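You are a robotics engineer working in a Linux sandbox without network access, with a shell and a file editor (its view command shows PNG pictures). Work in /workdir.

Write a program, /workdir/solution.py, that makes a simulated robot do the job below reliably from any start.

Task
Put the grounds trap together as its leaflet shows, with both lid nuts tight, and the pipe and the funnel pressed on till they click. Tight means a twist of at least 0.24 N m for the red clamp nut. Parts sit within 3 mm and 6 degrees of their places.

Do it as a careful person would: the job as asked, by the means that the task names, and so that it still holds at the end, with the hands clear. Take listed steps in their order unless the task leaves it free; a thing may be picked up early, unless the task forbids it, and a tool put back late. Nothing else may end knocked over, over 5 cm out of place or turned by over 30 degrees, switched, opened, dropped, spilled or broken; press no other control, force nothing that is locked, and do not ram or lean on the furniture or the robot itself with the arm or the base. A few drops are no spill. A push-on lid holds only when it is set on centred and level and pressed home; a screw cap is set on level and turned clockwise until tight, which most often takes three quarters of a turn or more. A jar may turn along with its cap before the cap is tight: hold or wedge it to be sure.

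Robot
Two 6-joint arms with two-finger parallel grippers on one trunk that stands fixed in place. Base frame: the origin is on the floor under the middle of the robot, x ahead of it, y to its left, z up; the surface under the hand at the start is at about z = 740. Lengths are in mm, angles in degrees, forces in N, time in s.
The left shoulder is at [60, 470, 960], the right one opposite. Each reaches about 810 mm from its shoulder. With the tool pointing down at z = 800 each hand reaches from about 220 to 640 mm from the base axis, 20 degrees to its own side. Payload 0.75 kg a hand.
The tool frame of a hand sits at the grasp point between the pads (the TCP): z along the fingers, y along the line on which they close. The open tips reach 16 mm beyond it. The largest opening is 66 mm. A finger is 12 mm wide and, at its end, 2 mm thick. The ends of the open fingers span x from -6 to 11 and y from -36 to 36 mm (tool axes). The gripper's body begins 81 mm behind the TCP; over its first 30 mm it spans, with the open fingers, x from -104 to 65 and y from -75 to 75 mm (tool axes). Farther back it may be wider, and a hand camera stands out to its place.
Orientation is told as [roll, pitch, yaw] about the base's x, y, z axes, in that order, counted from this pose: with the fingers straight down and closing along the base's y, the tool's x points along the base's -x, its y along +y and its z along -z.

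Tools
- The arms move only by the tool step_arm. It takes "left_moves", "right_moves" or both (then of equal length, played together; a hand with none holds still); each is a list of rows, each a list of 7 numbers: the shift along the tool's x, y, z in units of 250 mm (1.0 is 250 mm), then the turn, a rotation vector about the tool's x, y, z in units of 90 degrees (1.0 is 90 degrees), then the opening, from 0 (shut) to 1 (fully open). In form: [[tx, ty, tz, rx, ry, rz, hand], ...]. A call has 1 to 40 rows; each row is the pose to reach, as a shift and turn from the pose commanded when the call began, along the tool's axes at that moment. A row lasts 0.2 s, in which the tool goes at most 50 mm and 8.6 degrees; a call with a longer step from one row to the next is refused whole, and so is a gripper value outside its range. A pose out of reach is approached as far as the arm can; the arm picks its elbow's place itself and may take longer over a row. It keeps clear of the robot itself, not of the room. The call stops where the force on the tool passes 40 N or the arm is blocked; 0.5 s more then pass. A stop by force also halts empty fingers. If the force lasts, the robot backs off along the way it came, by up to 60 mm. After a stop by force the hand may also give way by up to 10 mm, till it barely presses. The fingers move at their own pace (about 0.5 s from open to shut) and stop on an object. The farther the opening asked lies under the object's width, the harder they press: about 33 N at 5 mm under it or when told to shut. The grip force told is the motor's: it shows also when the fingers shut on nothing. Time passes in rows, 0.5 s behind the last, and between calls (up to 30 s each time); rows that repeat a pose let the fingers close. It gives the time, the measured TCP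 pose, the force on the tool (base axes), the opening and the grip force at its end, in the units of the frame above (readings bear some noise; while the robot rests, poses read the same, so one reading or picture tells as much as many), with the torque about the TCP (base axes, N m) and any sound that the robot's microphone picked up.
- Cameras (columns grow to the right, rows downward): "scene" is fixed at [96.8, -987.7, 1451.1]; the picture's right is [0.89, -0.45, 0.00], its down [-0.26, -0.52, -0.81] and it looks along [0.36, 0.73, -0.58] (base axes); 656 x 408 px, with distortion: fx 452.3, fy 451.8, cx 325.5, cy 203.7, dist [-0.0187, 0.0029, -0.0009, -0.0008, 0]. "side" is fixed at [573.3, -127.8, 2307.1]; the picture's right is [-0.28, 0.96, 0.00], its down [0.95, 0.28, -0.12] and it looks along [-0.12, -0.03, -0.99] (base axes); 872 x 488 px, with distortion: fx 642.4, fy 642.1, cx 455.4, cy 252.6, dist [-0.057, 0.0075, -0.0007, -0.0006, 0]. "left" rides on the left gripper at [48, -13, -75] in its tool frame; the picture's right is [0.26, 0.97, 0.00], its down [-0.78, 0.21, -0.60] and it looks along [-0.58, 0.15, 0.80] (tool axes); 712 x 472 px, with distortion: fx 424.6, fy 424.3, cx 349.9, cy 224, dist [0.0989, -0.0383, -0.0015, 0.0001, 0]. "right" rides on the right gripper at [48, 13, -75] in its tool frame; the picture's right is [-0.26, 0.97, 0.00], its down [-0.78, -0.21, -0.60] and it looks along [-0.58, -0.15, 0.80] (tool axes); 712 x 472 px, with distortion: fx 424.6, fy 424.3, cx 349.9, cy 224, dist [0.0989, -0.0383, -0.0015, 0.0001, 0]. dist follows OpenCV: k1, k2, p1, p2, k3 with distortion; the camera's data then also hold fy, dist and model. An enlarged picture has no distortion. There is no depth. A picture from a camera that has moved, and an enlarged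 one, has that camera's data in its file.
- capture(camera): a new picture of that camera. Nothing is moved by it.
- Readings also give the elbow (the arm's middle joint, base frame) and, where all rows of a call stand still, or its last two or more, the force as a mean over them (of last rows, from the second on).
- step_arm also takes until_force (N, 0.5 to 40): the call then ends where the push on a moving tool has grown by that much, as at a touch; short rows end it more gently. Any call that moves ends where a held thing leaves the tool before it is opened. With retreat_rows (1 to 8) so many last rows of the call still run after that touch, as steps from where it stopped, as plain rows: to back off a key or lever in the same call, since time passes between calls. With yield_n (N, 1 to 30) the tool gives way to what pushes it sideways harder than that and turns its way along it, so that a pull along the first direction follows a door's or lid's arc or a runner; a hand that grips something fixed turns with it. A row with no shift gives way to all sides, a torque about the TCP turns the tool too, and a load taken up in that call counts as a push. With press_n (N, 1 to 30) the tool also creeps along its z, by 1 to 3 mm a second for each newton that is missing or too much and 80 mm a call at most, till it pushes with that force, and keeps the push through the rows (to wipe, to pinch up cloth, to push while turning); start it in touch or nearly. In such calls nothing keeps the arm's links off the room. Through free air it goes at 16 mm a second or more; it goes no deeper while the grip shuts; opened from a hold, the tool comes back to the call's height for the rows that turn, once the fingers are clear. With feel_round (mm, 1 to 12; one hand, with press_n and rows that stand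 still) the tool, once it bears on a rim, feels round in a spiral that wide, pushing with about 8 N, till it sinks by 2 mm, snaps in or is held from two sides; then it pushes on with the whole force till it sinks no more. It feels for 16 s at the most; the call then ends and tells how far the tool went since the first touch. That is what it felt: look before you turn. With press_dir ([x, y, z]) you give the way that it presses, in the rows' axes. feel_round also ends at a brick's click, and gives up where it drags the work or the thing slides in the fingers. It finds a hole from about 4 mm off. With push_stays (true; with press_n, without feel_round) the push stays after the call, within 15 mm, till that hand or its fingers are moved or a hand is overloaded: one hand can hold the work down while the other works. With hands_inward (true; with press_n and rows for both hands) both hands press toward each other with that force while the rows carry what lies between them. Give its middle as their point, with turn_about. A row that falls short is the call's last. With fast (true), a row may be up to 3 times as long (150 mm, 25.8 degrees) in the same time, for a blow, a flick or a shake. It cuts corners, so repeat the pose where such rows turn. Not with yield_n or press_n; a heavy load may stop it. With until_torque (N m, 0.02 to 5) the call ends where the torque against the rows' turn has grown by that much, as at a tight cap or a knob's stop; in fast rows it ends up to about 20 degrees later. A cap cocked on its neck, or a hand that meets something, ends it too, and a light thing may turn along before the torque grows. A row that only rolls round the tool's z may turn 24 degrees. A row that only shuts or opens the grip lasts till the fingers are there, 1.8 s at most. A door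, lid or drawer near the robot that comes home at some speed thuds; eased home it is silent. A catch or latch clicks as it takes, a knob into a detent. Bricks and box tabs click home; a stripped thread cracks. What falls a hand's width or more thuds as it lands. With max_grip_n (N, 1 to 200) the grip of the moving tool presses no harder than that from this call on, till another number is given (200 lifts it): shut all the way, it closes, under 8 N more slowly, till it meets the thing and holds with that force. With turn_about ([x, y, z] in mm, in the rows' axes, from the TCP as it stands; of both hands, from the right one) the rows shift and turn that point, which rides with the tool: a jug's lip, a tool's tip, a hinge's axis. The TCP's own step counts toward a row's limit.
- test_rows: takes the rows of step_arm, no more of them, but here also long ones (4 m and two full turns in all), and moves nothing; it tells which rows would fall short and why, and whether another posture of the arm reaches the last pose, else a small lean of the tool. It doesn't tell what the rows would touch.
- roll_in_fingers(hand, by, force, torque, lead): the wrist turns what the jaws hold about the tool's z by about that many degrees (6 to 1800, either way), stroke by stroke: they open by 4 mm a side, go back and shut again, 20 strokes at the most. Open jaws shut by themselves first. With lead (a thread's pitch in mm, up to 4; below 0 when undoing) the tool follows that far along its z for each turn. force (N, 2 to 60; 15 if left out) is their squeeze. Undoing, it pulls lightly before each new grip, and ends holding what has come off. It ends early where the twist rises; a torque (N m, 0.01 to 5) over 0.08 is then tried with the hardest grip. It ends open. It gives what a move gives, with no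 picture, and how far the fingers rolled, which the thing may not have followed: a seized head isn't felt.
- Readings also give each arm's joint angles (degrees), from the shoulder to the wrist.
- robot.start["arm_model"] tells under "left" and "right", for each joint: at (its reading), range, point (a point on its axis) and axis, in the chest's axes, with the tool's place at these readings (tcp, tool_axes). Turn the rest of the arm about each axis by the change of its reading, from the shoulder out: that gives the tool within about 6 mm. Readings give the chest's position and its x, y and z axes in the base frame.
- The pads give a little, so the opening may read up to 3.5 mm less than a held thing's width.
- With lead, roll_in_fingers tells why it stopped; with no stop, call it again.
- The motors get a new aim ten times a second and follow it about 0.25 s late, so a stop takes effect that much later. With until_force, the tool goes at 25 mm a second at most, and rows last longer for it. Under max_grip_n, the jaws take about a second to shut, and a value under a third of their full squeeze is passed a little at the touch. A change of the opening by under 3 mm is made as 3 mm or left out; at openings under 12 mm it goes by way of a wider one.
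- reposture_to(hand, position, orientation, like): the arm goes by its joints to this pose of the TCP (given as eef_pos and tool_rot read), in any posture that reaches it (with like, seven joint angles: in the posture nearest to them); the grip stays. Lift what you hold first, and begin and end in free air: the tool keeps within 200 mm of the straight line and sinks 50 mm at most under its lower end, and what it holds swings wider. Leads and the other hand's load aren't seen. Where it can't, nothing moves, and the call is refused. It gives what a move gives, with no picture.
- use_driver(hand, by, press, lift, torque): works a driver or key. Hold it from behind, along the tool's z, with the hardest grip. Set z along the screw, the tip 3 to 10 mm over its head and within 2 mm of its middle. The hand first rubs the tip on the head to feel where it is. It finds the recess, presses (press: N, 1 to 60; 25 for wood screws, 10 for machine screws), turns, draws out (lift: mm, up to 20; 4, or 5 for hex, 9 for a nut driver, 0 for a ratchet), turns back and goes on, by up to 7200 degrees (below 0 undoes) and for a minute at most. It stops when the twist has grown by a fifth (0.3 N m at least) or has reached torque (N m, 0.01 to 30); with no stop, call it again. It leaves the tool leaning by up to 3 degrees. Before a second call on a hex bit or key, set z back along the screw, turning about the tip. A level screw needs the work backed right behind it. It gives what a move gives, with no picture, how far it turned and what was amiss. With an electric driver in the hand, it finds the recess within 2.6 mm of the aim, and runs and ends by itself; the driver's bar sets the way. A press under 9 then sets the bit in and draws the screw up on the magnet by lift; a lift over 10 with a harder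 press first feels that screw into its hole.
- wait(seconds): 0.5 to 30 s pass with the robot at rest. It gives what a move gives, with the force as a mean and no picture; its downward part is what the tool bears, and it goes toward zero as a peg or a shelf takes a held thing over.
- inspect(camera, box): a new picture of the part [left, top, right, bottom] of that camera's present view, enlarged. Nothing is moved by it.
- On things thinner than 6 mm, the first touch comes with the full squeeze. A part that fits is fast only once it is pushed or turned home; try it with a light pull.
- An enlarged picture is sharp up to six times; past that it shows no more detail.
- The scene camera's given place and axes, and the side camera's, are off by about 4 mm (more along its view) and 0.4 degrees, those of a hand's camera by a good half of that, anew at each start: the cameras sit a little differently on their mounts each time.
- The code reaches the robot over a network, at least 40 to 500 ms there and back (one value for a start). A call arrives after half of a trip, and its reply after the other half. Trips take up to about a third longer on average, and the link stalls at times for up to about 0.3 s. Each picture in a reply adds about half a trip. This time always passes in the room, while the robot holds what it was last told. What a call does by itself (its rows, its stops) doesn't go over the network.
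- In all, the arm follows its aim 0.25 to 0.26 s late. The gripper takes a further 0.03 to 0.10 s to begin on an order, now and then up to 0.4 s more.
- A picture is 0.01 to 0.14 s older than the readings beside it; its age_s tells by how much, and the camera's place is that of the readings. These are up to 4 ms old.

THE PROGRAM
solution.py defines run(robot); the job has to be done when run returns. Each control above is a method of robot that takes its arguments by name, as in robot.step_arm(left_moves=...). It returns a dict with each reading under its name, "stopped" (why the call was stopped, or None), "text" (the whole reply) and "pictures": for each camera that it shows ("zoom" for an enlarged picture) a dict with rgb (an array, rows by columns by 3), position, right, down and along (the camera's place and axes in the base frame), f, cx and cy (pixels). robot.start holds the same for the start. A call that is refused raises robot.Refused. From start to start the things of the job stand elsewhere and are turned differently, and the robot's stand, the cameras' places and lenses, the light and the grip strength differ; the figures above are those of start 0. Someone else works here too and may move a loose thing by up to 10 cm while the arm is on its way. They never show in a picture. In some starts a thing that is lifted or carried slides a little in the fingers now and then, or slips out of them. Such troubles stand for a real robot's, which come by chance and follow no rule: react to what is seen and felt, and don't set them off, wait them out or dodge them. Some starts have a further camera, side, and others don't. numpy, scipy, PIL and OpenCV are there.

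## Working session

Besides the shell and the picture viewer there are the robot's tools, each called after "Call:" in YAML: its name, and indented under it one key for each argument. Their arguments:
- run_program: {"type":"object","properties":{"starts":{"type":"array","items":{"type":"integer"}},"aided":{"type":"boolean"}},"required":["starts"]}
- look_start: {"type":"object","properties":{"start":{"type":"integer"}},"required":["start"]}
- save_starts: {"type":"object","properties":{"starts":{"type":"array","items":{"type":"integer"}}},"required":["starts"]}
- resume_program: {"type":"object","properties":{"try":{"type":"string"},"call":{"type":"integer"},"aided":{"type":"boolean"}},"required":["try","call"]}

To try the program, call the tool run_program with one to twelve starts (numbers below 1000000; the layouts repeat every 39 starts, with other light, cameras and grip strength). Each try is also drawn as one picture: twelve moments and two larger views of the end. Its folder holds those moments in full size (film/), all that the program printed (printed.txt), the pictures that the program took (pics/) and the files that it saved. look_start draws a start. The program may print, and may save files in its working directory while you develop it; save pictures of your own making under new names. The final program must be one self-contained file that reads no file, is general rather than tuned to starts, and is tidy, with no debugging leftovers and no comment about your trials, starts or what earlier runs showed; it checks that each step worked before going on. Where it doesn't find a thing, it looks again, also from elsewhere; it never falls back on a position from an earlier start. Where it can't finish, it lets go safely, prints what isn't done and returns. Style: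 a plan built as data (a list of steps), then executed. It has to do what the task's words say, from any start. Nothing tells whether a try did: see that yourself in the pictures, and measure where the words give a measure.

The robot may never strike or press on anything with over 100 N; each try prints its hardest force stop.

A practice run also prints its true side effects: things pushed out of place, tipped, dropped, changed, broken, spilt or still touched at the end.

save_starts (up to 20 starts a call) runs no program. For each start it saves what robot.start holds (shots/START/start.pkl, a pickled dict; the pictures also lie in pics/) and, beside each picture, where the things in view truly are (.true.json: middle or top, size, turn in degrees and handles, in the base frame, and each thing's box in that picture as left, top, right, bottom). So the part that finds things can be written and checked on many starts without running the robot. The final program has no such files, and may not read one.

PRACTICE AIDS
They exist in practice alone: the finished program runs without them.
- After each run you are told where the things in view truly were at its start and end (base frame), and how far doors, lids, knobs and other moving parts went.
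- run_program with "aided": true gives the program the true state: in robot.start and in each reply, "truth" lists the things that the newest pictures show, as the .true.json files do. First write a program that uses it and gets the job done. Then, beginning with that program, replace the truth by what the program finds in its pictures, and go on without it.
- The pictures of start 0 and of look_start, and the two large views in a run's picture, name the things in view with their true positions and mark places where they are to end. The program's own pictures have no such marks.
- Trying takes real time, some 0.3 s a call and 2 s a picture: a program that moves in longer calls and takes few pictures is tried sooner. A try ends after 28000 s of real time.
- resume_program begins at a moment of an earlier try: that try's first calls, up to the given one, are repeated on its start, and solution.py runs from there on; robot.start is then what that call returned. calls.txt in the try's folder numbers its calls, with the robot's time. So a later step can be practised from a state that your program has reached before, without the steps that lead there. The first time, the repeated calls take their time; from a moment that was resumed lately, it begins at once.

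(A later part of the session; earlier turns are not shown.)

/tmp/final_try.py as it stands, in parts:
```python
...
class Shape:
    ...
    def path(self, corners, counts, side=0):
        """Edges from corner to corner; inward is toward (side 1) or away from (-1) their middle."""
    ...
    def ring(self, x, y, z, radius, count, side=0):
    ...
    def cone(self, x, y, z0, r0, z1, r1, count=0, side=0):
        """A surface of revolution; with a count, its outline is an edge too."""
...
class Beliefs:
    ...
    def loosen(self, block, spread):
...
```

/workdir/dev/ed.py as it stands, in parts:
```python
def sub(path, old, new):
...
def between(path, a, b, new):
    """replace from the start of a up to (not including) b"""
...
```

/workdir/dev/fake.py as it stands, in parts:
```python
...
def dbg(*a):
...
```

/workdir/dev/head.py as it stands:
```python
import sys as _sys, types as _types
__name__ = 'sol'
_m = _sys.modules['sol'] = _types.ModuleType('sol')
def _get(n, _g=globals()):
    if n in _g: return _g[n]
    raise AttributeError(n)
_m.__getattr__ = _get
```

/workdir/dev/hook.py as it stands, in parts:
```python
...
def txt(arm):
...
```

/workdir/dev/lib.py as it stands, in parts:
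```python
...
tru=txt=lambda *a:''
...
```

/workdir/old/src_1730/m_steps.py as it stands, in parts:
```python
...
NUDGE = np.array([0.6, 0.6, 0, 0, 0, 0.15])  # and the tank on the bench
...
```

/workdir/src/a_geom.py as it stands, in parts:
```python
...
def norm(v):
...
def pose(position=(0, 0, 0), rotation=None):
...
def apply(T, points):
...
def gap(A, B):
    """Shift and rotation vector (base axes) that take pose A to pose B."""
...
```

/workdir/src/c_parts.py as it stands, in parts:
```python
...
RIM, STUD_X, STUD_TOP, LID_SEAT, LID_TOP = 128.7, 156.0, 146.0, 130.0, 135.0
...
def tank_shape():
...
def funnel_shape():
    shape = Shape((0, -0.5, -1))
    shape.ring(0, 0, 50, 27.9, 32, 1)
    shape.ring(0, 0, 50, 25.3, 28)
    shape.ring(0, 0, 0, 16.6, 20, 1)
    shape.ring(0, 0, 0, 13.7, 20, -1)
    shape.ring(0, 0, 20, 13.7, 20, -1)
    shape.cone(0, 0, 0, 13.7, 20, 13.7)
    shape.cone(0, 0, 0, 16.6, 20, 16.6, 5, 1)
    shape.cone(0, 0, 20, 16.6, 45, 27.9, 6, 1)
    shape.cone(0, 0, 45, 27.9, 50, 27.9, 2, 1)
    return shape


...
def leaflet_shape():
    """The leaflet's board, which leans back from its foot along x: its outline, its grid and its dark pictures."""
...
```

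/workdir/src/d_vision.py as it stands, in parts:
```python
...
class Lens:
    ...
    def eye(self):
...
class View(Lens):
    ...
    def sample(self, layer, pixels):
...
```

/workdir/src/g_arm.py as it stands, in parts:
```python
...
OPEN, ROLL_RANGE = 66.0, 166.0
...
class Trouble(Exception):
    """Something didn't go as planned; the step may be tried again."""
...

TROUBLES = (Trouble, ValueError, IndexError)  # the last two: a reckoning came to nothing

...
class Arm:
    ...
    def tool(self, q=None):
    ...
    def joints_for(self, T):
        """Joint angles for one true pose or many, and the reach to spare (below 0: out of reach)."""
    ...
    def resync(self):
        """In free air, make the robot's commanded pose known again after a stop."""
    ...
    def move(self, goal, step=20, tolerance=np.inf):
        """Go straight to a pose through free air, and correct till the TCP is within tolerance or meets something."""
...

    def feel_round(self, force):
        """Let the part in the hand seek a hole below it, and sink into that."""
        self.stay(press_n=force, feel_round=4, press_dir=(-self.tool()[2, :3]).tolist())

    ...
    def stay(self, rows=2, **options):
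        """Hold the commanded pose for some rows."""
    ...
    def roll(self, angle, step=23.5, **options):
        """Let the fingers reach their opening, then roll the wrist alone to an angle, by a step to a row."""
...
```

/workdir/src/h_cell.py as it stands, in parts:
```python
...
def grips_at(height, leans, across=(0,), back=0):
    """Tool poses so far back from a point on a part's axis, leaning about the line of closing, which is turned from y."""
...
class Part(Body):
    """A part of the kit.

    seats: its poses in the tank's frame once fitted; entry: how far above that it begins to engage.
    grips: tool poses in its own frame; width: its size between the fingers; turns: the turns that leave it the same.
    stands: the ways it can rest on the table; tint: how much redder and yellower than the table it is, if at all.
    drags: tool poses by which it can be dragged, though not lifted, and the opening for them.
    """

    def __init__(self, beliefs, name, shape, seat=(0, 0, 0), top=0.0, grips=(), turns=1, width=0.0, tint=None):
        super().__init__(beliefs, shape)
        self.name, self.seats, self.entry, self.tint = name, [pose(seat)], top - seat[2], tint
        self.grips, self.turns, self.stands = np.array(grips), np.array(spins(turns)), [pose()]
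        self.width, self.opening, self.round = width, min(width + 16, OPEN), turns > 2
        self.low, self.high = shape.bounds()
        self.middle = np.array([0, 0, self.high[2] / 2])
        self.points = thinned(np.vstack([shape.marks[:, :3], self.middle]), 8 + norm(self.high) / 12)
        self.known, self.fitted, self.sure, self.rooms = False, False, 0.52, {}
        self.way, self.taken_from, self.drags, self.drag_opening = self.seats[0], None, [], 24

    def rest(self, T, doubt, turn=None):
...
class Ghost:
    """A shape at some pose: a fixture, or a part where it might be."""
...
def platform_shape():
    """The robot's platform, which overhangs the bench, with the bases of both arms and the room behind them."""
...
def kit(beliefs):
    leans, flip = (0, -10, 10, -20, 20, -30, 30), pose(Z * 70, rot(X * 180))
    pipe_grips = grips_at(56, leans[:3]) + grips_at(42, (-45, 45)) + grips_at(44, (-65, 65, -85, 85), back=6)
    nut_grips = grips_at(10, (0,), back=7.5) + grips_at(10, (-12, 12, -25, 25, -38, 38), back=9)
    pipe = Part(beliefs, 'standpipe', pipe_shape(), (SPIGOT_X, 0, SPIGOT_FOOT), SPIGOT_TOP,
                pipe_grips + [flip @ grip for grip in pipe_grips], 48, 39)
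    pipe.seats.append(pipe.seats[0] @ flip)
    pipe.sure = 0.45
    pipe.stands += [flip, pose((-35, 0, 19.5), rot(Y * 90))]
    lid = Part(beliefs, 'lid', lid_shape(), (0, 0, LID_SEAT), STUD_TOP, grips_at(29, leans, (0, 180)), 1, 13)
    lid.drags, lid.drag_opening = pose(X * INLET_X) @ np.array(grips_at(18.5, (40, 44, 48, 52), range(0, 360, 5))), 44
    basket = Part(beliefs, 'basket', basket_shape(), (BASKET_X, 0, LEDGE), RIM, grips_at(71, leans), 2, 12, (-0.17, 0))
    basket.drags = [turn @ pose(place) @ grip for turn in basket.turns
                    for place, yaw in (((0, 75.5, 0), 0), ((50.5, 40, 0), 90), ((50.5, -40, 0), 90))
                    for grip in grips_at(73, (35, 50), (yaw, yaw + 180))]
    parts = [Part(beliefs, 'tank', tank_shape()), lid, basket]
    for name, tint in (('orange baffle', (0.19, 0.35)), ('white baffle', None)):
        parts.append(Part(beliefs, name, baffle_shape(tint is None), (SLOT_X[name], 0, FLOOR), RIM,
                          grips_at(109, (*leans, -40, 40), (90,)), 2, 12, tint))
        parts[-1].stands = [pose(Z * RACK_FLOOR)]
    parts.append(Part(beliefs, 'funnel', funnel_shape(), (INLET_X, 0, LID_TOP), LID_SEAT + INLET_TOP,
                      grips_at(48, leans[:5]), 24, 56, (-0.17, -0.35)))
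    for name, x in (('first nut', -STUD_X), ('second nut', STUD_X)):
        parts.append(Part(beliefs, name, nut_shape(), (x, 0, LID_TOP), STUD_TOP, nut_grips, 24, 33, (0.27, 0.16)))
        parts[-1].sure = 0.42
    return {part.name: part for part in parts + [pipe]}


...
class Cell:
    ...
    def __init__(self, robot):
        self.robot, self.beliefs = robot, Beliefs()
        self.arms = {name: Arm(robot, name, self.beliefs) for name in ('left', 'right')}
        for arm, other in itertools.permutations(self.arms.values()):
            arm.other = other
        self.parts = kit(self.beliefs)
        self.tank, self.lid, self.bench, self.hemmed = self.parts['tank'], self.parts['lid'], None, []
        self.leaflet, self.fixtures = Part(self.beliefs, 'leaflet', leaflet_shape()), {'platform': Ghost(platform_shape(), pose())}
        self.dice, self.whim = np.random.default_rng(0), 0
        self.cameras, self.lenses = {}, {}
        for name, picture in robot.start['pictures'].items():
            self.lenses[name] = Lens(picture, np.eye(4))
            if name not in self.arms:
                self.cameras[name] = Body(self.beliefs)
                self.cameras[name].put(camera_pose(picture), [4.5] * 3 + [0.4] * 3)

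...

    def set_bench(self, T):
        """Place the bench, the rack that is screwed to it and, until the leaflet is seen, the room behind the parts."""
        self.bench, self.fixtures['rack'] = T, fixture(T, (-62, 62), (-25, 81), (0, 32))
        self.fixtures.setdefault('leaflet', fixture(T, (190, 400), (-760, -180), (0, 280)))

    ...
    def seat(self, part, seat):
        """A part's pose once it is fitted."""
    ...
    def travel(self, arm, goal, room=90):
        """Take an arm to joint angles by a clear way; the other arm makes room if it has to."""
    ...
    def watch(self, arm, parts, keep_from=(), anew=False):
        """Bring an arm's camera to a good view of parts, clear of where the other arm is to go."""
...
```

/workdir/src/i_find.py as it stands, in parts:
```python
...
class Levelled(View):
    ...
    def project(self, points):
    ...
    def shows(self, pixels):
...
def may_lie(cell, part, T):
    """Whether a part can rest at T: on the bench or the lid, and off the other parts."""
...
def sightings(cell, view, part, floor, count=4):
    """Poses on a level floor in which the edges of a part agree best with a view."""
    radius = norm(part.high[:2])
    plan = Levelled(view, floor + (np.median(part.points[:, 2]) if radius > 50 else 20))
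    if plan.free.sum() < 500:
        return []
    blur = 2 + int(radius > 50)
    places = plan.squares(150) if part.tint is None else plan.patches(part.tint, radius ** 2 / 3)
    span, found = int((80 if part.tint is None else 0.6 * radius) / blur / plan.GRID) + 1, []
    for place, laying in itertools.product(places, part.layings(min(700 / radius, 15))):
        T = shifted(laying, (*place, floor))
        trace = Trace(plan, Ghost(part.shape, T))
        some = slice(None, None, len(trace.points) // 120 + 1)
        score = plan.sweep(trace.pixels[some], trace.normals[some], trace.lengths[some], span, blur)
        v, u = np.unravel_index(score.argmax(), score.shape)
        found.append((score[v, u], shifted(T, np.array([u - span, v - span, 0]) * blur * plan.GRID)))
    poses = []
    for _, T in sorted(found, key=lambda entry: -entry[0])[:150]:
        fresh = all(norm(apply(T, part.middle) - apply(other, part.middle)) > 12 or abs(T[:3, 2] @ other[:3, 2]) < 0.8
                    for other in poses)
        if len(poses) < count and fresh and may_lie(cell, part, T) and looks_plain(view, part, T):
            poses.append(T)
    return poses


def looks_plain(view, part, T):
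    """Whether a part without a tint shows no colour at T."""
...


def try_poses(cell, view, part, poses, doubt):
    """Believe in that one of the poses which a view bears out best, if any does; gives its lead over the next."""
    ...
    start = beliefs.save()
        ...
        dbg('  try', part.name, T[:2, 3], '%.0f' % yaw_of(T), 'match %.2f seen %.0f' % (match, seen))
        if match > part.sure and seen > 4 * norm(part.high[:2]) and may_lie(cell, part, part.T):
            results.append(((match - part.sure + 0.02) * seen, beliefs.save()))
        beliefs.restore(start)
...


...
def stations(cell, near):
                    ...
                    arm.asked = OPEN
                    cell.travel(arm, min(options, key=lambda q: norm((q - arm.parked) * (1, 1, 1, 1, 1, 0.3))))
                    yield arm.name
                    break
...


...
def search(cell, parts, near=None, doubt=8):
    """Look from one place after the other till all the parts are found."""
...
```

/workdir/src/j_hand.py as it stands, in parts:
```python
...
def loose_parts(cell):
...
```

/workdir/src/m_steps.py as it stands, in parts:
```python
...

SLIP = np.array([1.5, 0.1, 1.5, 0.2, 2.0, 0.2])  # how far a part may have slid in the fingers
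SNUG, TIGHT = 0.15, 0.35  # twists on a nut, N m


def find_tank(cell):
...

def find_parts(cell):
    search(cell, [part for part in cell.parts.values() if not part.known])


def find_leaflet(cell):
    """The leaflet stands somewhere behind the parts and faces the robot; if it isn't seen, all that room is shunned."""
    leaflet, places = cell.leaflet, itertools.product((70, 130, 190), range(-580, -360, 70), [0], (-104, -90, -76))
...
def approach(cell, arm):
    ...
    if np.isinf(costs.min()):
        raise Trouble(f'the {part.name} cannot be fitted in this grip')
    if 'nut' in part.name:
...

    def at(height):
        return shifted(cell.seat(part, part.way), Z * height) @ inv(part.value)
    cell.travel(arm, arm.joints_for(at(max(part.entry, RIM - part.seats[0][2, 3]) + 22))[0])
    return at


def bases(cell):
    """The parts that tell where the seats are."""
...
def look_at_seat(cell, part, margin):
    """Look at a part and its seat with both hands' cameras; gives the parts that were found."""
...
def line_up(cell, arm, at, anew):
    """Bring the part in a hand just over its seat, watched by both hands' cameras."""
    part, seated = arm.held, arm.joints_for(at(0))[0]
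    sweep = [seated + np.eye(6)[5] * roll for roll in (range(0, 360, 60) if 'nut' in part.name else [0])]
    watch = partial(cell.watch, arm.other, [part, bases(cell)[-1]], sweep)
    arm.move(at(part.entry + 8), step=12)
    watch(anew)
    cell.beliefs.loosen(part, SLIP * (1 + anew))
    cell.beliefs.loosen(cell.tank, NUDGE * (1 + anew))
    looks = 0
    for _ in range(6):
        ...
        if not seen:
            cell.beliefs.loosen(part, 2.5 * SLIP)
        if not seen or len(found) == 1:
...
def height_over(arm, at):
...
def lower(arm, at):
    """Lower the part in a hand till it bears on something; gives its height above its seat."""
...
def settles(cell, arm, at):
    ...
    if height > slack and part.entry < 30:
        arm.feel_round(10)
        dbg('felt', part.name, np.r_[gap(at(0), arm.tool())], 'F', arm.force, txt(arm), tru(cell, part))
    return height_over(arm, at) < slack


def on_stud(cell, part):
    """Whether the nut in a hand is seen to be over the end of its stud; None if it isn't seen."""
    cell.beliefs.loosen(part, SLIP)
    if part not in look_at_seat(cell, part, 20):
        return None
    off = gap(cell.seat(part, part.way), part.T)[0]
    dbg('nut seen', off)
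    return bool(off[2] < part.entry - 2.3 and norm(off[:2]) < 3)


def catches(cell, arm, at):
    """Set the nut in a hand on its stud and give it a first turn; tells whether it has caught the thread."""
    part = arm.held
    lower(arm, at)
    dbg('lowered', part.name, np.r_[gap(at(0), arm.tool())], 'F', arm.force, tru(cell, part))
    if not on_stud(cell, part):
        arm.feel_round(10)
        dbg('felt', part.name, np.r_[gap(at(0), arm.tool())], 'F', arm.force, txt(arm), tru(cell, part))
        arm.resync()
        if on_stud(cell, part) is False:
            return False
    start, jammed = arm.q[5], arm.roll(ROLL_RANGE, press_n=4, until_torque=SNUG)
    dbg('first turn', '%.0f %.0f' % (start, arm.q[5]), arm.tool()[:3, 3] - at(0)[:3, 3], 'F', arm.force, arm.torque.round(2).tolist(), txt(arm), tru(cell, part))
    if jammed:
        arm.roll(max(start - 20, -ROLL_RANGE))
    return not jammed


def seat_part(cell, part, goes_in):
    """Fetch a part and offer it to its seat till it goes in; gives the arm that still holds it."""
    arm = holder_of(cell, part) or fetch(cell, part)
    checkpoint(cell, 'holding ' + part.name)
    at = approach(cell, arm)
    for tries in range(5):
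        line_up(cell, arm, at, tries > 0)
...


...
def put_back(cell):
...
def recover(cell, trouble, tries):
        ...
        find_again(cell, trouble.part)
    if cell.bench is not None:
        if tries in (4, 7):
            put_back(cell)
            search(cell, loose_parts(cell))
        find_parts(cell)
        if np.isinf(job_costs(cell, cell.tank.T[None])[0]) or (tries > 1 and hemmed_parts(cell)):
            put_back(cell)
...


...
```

View /workdir/v/a.png

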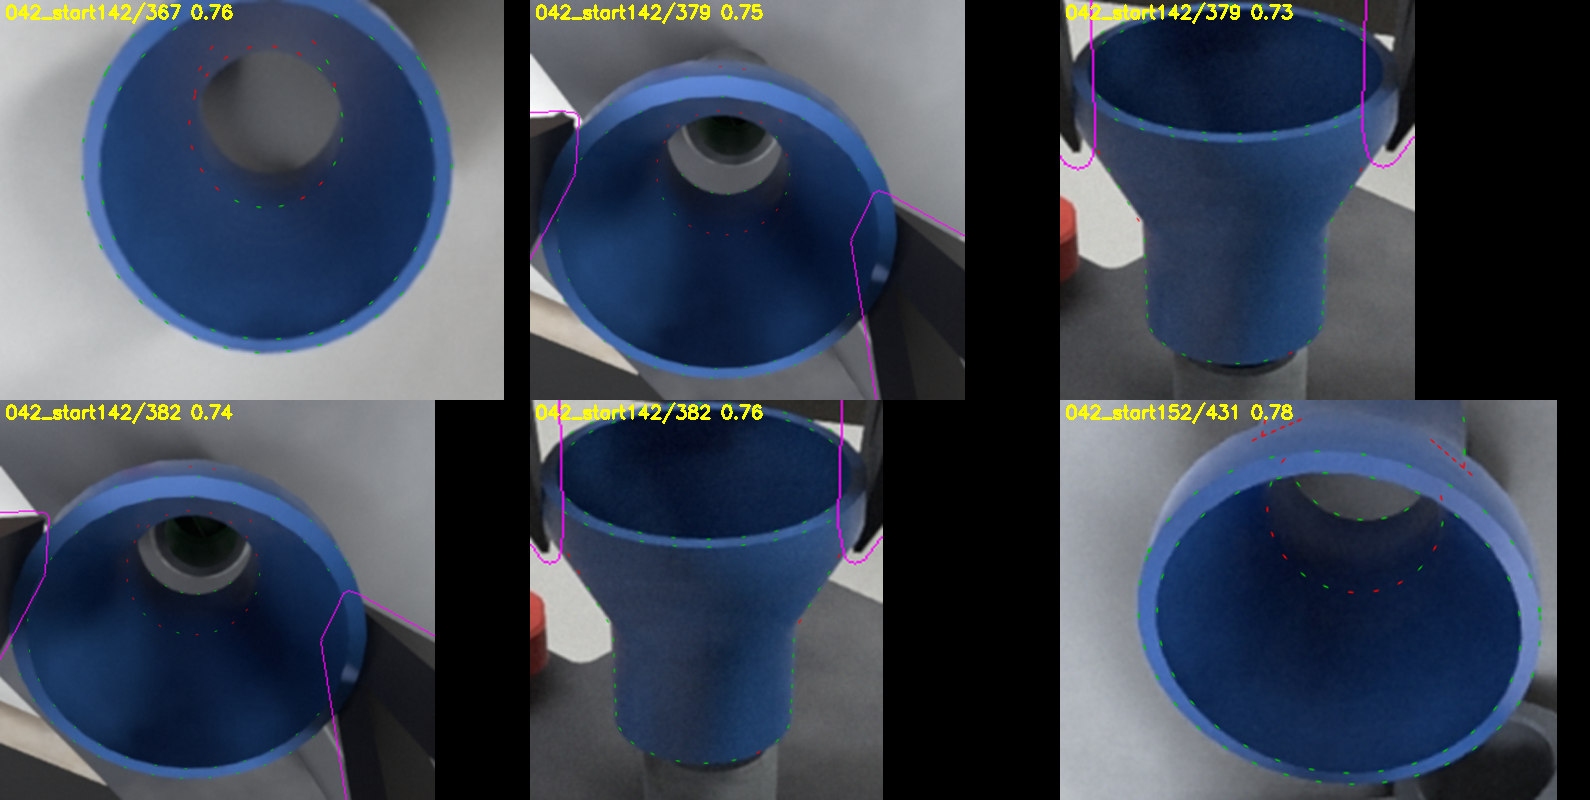

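```bash
cd /workdir && python3 - <<'E'
import sys; sys.path.insert(0,'dev')
from ed import *
sub('c_parts.py','''    shape.ring(0, 0, 0, 13.7, 20, -1)
    shape.ring(0, 0, 20, 13.7, 20, -1)
    shape.cone(0, 0, 0, 13.7, 20, 13.7)
''','''    shape.ring(0, 0, 1.2, 13.3, 20, -1)
    shape.cone(0, 0, 1.2, 13.4, 20, 13.4)
''')
# slip per part
sub('h_cell.py','''    drags: tool poses by which it can be dragged, though not lifted, and the opening for them.
''','''    drags: tool poses by which it can be dragged, though not lifted, and the opening for them.
    slip: how far it may slide and tip in the fingers, in the tool's axes.
''')
sub('h_cell.py','''        self.known, self.fitted, self.sure, self.rooms = False, False, 0.52, {}
''','''        self.known, self.fitted, self.sure, self.rooms = False, False, 0.52, {}
        self.slip = np.array([1.5, 0.1, 1.5, 0.2, 2.0, 0.2])
''')
sub('h_cell.py','''    parts = [Part(beliefs, 'tank', tank_shape()), lid, basket]
''','''    parts = [Part(beliefs, 'tank', tank_shape()), lid, basket]
    parts[0].least = 24  # under the lid, a stud may be all that shows
''')
sub('h_cell.py','''                      grips_at(48, leans[:5]), 24, 56, (-0.17, -0.35)))
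''','''                      grips_at(48, leans[:5]), 24, 56, (-0.17, -0.35)))
    parts[-1].slip = np.array([2, 0.3, 3, 3, 3, 0.2])
''')
sub('h_cell.py','''        parts[-1].sure = 0.42
''','''        parts[-1].sure, parts[-1].slip = 0.42, np.array([1.5, 0.2, 1.5, 1, 2, 0.2])
''')
sub('h_cell.py','(-12, 12, -25, 25, -38, 38), back=9)','(-12, 12, -25, 25, -38, 38, -48, 48), back=9)')
sub('h_cell.py','''        self.dice, self.whim = np.random.default_rng(0), 0
''','''        self.dice, self.whim, self.surveyed = np.random.default_rng(0), 0, False
''')
sub('h_cell.py','''        self.tank, self.lid, self.bench, self.hemmed = self.parts['tank'], self.parts['lid'], None, []
        self.leaflet, self.fixtures = Part(self.beliefs, 'leaflet', leaflet_shape()), {'platform': Ghost(platform_shape(), pose())}
''','''        self.tank, self.lid, self.hemmed = self.parts['tank'], self.parts['lid'], []
        self.leaflet = Part(self.beliefs, 'leaflet', leaflet_shape())
        self.forget_bench()
''')
sub('h_cell.py','''    def set_bench(self, T):
''','''    def forget_bench(self):
        self.bench, self.fixtures = None, {'platform': Ghost(platform_shape(), pose())}

    def set_bench(self, T):
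''')
sub('g_arm.py','''TROUBLES = (''','''class Awry(Trouble):
    """A part sits badly in the fingers, and has to be gripped anew."""


TROUBLES = (''')
# colours
between('i_find.py','def looks_plain(','def try_poses(','''def colour_fits(view, part, T):
    """Whether the orange baffle shows its tint at T, and a part without a tint none."""
    pixels = view.project(apply(T, 0.6 * part.points + 0.4 * part.middle))
    colours = view.sample(view.tones, pixels[view.shows(pixels)])[:, 1:]
    if not len(colours):
        return False
    if part.name == 'orange baffle':
        return np.median(colours @ part.tint) > norm(part.tint) ** 2 / 2
    return part.tint is not None or np.median(np.linalg.norm(colours, axis=1)) < (0.11 if part.round else 0.18)


''')
sub('i_find.py','may_lie(cell, part, T) and looks_plain(view, part, T)','may_lie(cell, part, T) and (part.tint or colour_fits(view, part, T))')
sub('i_find.py','''        if match > part.sure and seen > 4 * norm(part.high[:2]) and may_lie(cell, part, part.T):
''','''        borne_out = match > part.sure and seen > 4 * norm(part.high[:2])
        if borne_out and may_lie(cell, part, part.T) and colour_fits(view, part, part.T):
''')
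sub('i_find.py','''                    cell.travel(arm, min(options, key=lambda q: norm((q - arm.parked) * (1, 1, 1, 1, 1, 0.3))))
''','''                    efforts = np.linalg.norm((options - arm.parked) * (1, 1, 1, 1, 1, 0.3), axis=1)
                    cell.travel(arm, options[np.argmin(efforts + 10 * cell.whim * cell.dice.random(len(options)))])
''')
# steps
sub('m_steps.py','''SLIP = np.array([1.5, 0.1, 1.5, 0.2, 2.0, 0.2])  # how far a part may have slid in the fingers
''','')
sub('m_steps.py','''def find_parts(cell):
    search(cell, [part for part in cell.parts.values() if not part.known])
''','''def find_parts(cell):
    """Each try begins afresh: a search that failed may have taken one part for another."""
    cell.forget_bench()
    search(cell, [part for part in cell.parts.values() if part is not cell.tank])
    cell.surveyed = True
''')
sub('m_steps.py','''    if cell.bench is not None:
        if tries in (4, 7):
            put_back(cell)
            search(cell, loose_parts(cell))
        find_parts(cell)
''','''    if isinstance(trouble, Awry):
        put_back(cell)
    if cell.surveyed:
        if tries in (4, 7):
            put_back(cell)
            search(cell, loose_parts(cell))
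        search(cell, [part for part in cell.parts.values() if not part.known])
''')
sub('m_steps.py','''raise Trouble(f'the {part.name} cannot be fitted in this grip')''','''raise Awry(f'the {part.name} cannot be fitted in this grip')''')
sub('m_steps.py','''    cell.travel(arm, arm.joints_for(at(max(part.entry, RIM - part.seats[0][2, 3]) + 22))[0])
''','''    cell.travel(arm, arm.joints_for(at(max(part.entry, RIM - part.seats[0][2, 3]) + 22))[0])
''')
sub('m_steps.py','''    """Bring the part in a hand just over its seat, watched by both hands' cameras."""
    part, seated = arm.held, arm.joints_for(at(0))[0]
    sweep = [seated + np.eye(6)[5] * roll for roll in (range(0, 360, 60) if 'nut' in part.name else [0])]
''','''    """Bring the part in a hand just over its seat, watched by both hands' cameras; a nut first leaves its stud in view."""
    part, seated, nut = arm.held, arm.joints_for(at(0))[0], 'nut' in arm.held.name
    sweep = [seated + np.eye(6)[5] * roll for roll in (range(0, 360, 60) if nut else [0])]
''')
sub('m_steps.py','''    arm.move(at(part.entry + 8), step=12)
    watch(anew)
    cell.beliefs.loosen(part, SLIP * (1 + anew))
    cell.beliefs.loosen(cell.tank, NUDGE * (1 + anew))
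''','''    arm.move(at(part.entry + (30 if nut else 8)), step=12)
    watch(anew)
    cell.beliefs.loosen(part, part.slip * (1 + anew))
    for base in bases(cell):
        cell.beliefs.loosen(base, NUDGE * (1 + anew))
''')
sub('m_steps.py','cell.beliefs.loosen(part, 2.5 * SLIP)','cell.beliefs.loosen(part, 2.5 * part.slip)')
between('m_steps.py','def on_stud(','def seat_part(','''def on_stud(cell, part):
    """Whether the nut in a hand is seen to be level and over the end of its stud; None if it isn't seen."""
    cell.beliefs.loosen(part, part.slip)
    if part not in look_at_seat(cell, part, 20):
        return None
    off = gap(cell.seat(part, part.way), part.T)[0]
    dbg('nut seen', off, 'tilt %.1f' % np.degrees(np.arccos(min(part.T[2, 2], 1))))
    return bool(off[2] < part.entry - 2.3 and norm(off[:2]) < 3 and part.T[2, 2] > LEVEL)


def catches(cell, arm, at):
    """Set the nut in a hand on its stud and give it a first turn; tells whether it has caught the thread."""
    part = arm.held
    if -part.value[2, 2] < LEVEL:
        raise Awry(f'the {part.name} has tipped in the fingers')
    lower(arm, at)
    dbg('lowered', part.name, np.r_[gap(at(0), arm.tool())], 'F', arm.force, tru(cell, part))
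    on = on_stud(cell, part)
    if not on and cell.whim:
        arm.feel_round(10, 3)
        dbg('felt', part.name, np.r_[gap(at(0), arm.tool())], 'F', arm.force, txt(arm), tru(cell, part))
        arm.resync()
        on = on_stud(cell, part)
    if on is False:
        return False
    start, jammed = arm.q[5], arm.roll(ROLL_RANGE, press_n=4, until_torque=SNUG)
    dbg('first turn', '%.0f %.0f' % (start, arm.q[5]), arm.tool()[:3, 3] - at(0)[:3, 3], 'F', arm.force, arm.torque.round(2).tolist(), txt(arm), tru(cell, part))
    caught = not jammed and on_stud(cell, part) is not False and height_over(arm, at) < part.entry - 3.7
    if not caught:
        arm.roll(max(start - 20, -ROLL_RANGE))
    return caught


''')
sub('m_steps.py','''SNUG, TIGHT = 0.15, 0.35  # twists on a nut, N m
''','''SNUG, TIGHT = 0.15, 0.35  # twists on a nut, N m
LEVEL = np.cos(np.radians(7))
''')
sub('m_steps.py','''        arm.feel_round(10)
''','''        arm.feel_round(10, 4)
''')
sub('g_arm.py','''    def feel_round(self, force):
        """Let the part in the hand seek a hole below it, and sink into that."""
        self.stay(press_n=force, feel_round=4,''','''    def feel_round(self, force, width):
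        """Let the part in the hand seek a hole below it, and sink into that."""
        self.stay(press_n=force, feel_round=width,''')
E
grep -n "SLIP\|looks_plain" src/*.py dev/*.py; grep -n "def step_arm" -B3 -A40 dev/fake.py | head -120
```

```text
(no output)
```

```bash
cd /workdir && cat dev/mk.sh && ls src dev old && wc -l src/*.py && cat dev/fakeall.sh
```

```text
#!/bin/bash
# usage: mk.sh            -> final solution.py
#        mk.sh extra.py.. -> dev build with hooks
cd /workdir
if [ $# -eq 0 ]; then python3 dev/strip.py; else cat dev/head.py src/*.py dev/hook.py "$@" > solution.py; fi
python3 -c "import ast;ast.parse(open('solution.py').read())"
dev:
ed.py
fake.py
fakeall.sh
fakecp.py
head.py
hook.py
joints.py
leaf.py
leaflets.pkl
lg.py
lib.py
lk.py
lt.py
mk.sh
plans.py
resid.py
sheet.py
strip.py
t_cal.py
t_cmd.py
t_line.py
truth.py
x_cut.py
x_hand.py
x_leaf.py
x_nut.py
x_servo.py

old:
base0.py
d_vision_v1.py
final_0150.py
fit2.py
fit3.py
fit4.py
fit5.py
fit_finger.py
fit_parts.py
fit_tank.py
kincal.py
lib.py
rect.py
sheet.py
src_0040
src_0150
src_0630
src_0955
src_1350
src_1730
src_1830
src_2100
src_2200
src_2300
src_v1
tbl.py
truth.py

src:
a_geom.py
b_shape.py
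c_parts.py
d_vision.py
e_belief.py
f_kin.py
g_arm.py
h_cell.py
i_find.py
j_hand.py
k_tank.py
m_steps.py
    99 src/a_geom.py
   118 src/b_shape.py
   161 src/c_parts.py
   198 src/d_vision.py
   220 src/e_belief.py
    71 src/f_kin.py
   362 src/g_arm.py
   388 src/h_cell.py
   180 src/i_find.py
   263 src/j_hand.py
   194 src/k_tank.py
   445 src/m_steps.py
  2699 total
#!/bin/bash
cd /workdir; export OMP_NUM_THREADS=1 OPENBLAS_NUM_THREADS=1
L=${@:-$(seq 0 38)}
echo $L | xargs -n1 -P2 python3 dev/fake.py 2>&1 | sort -n
```

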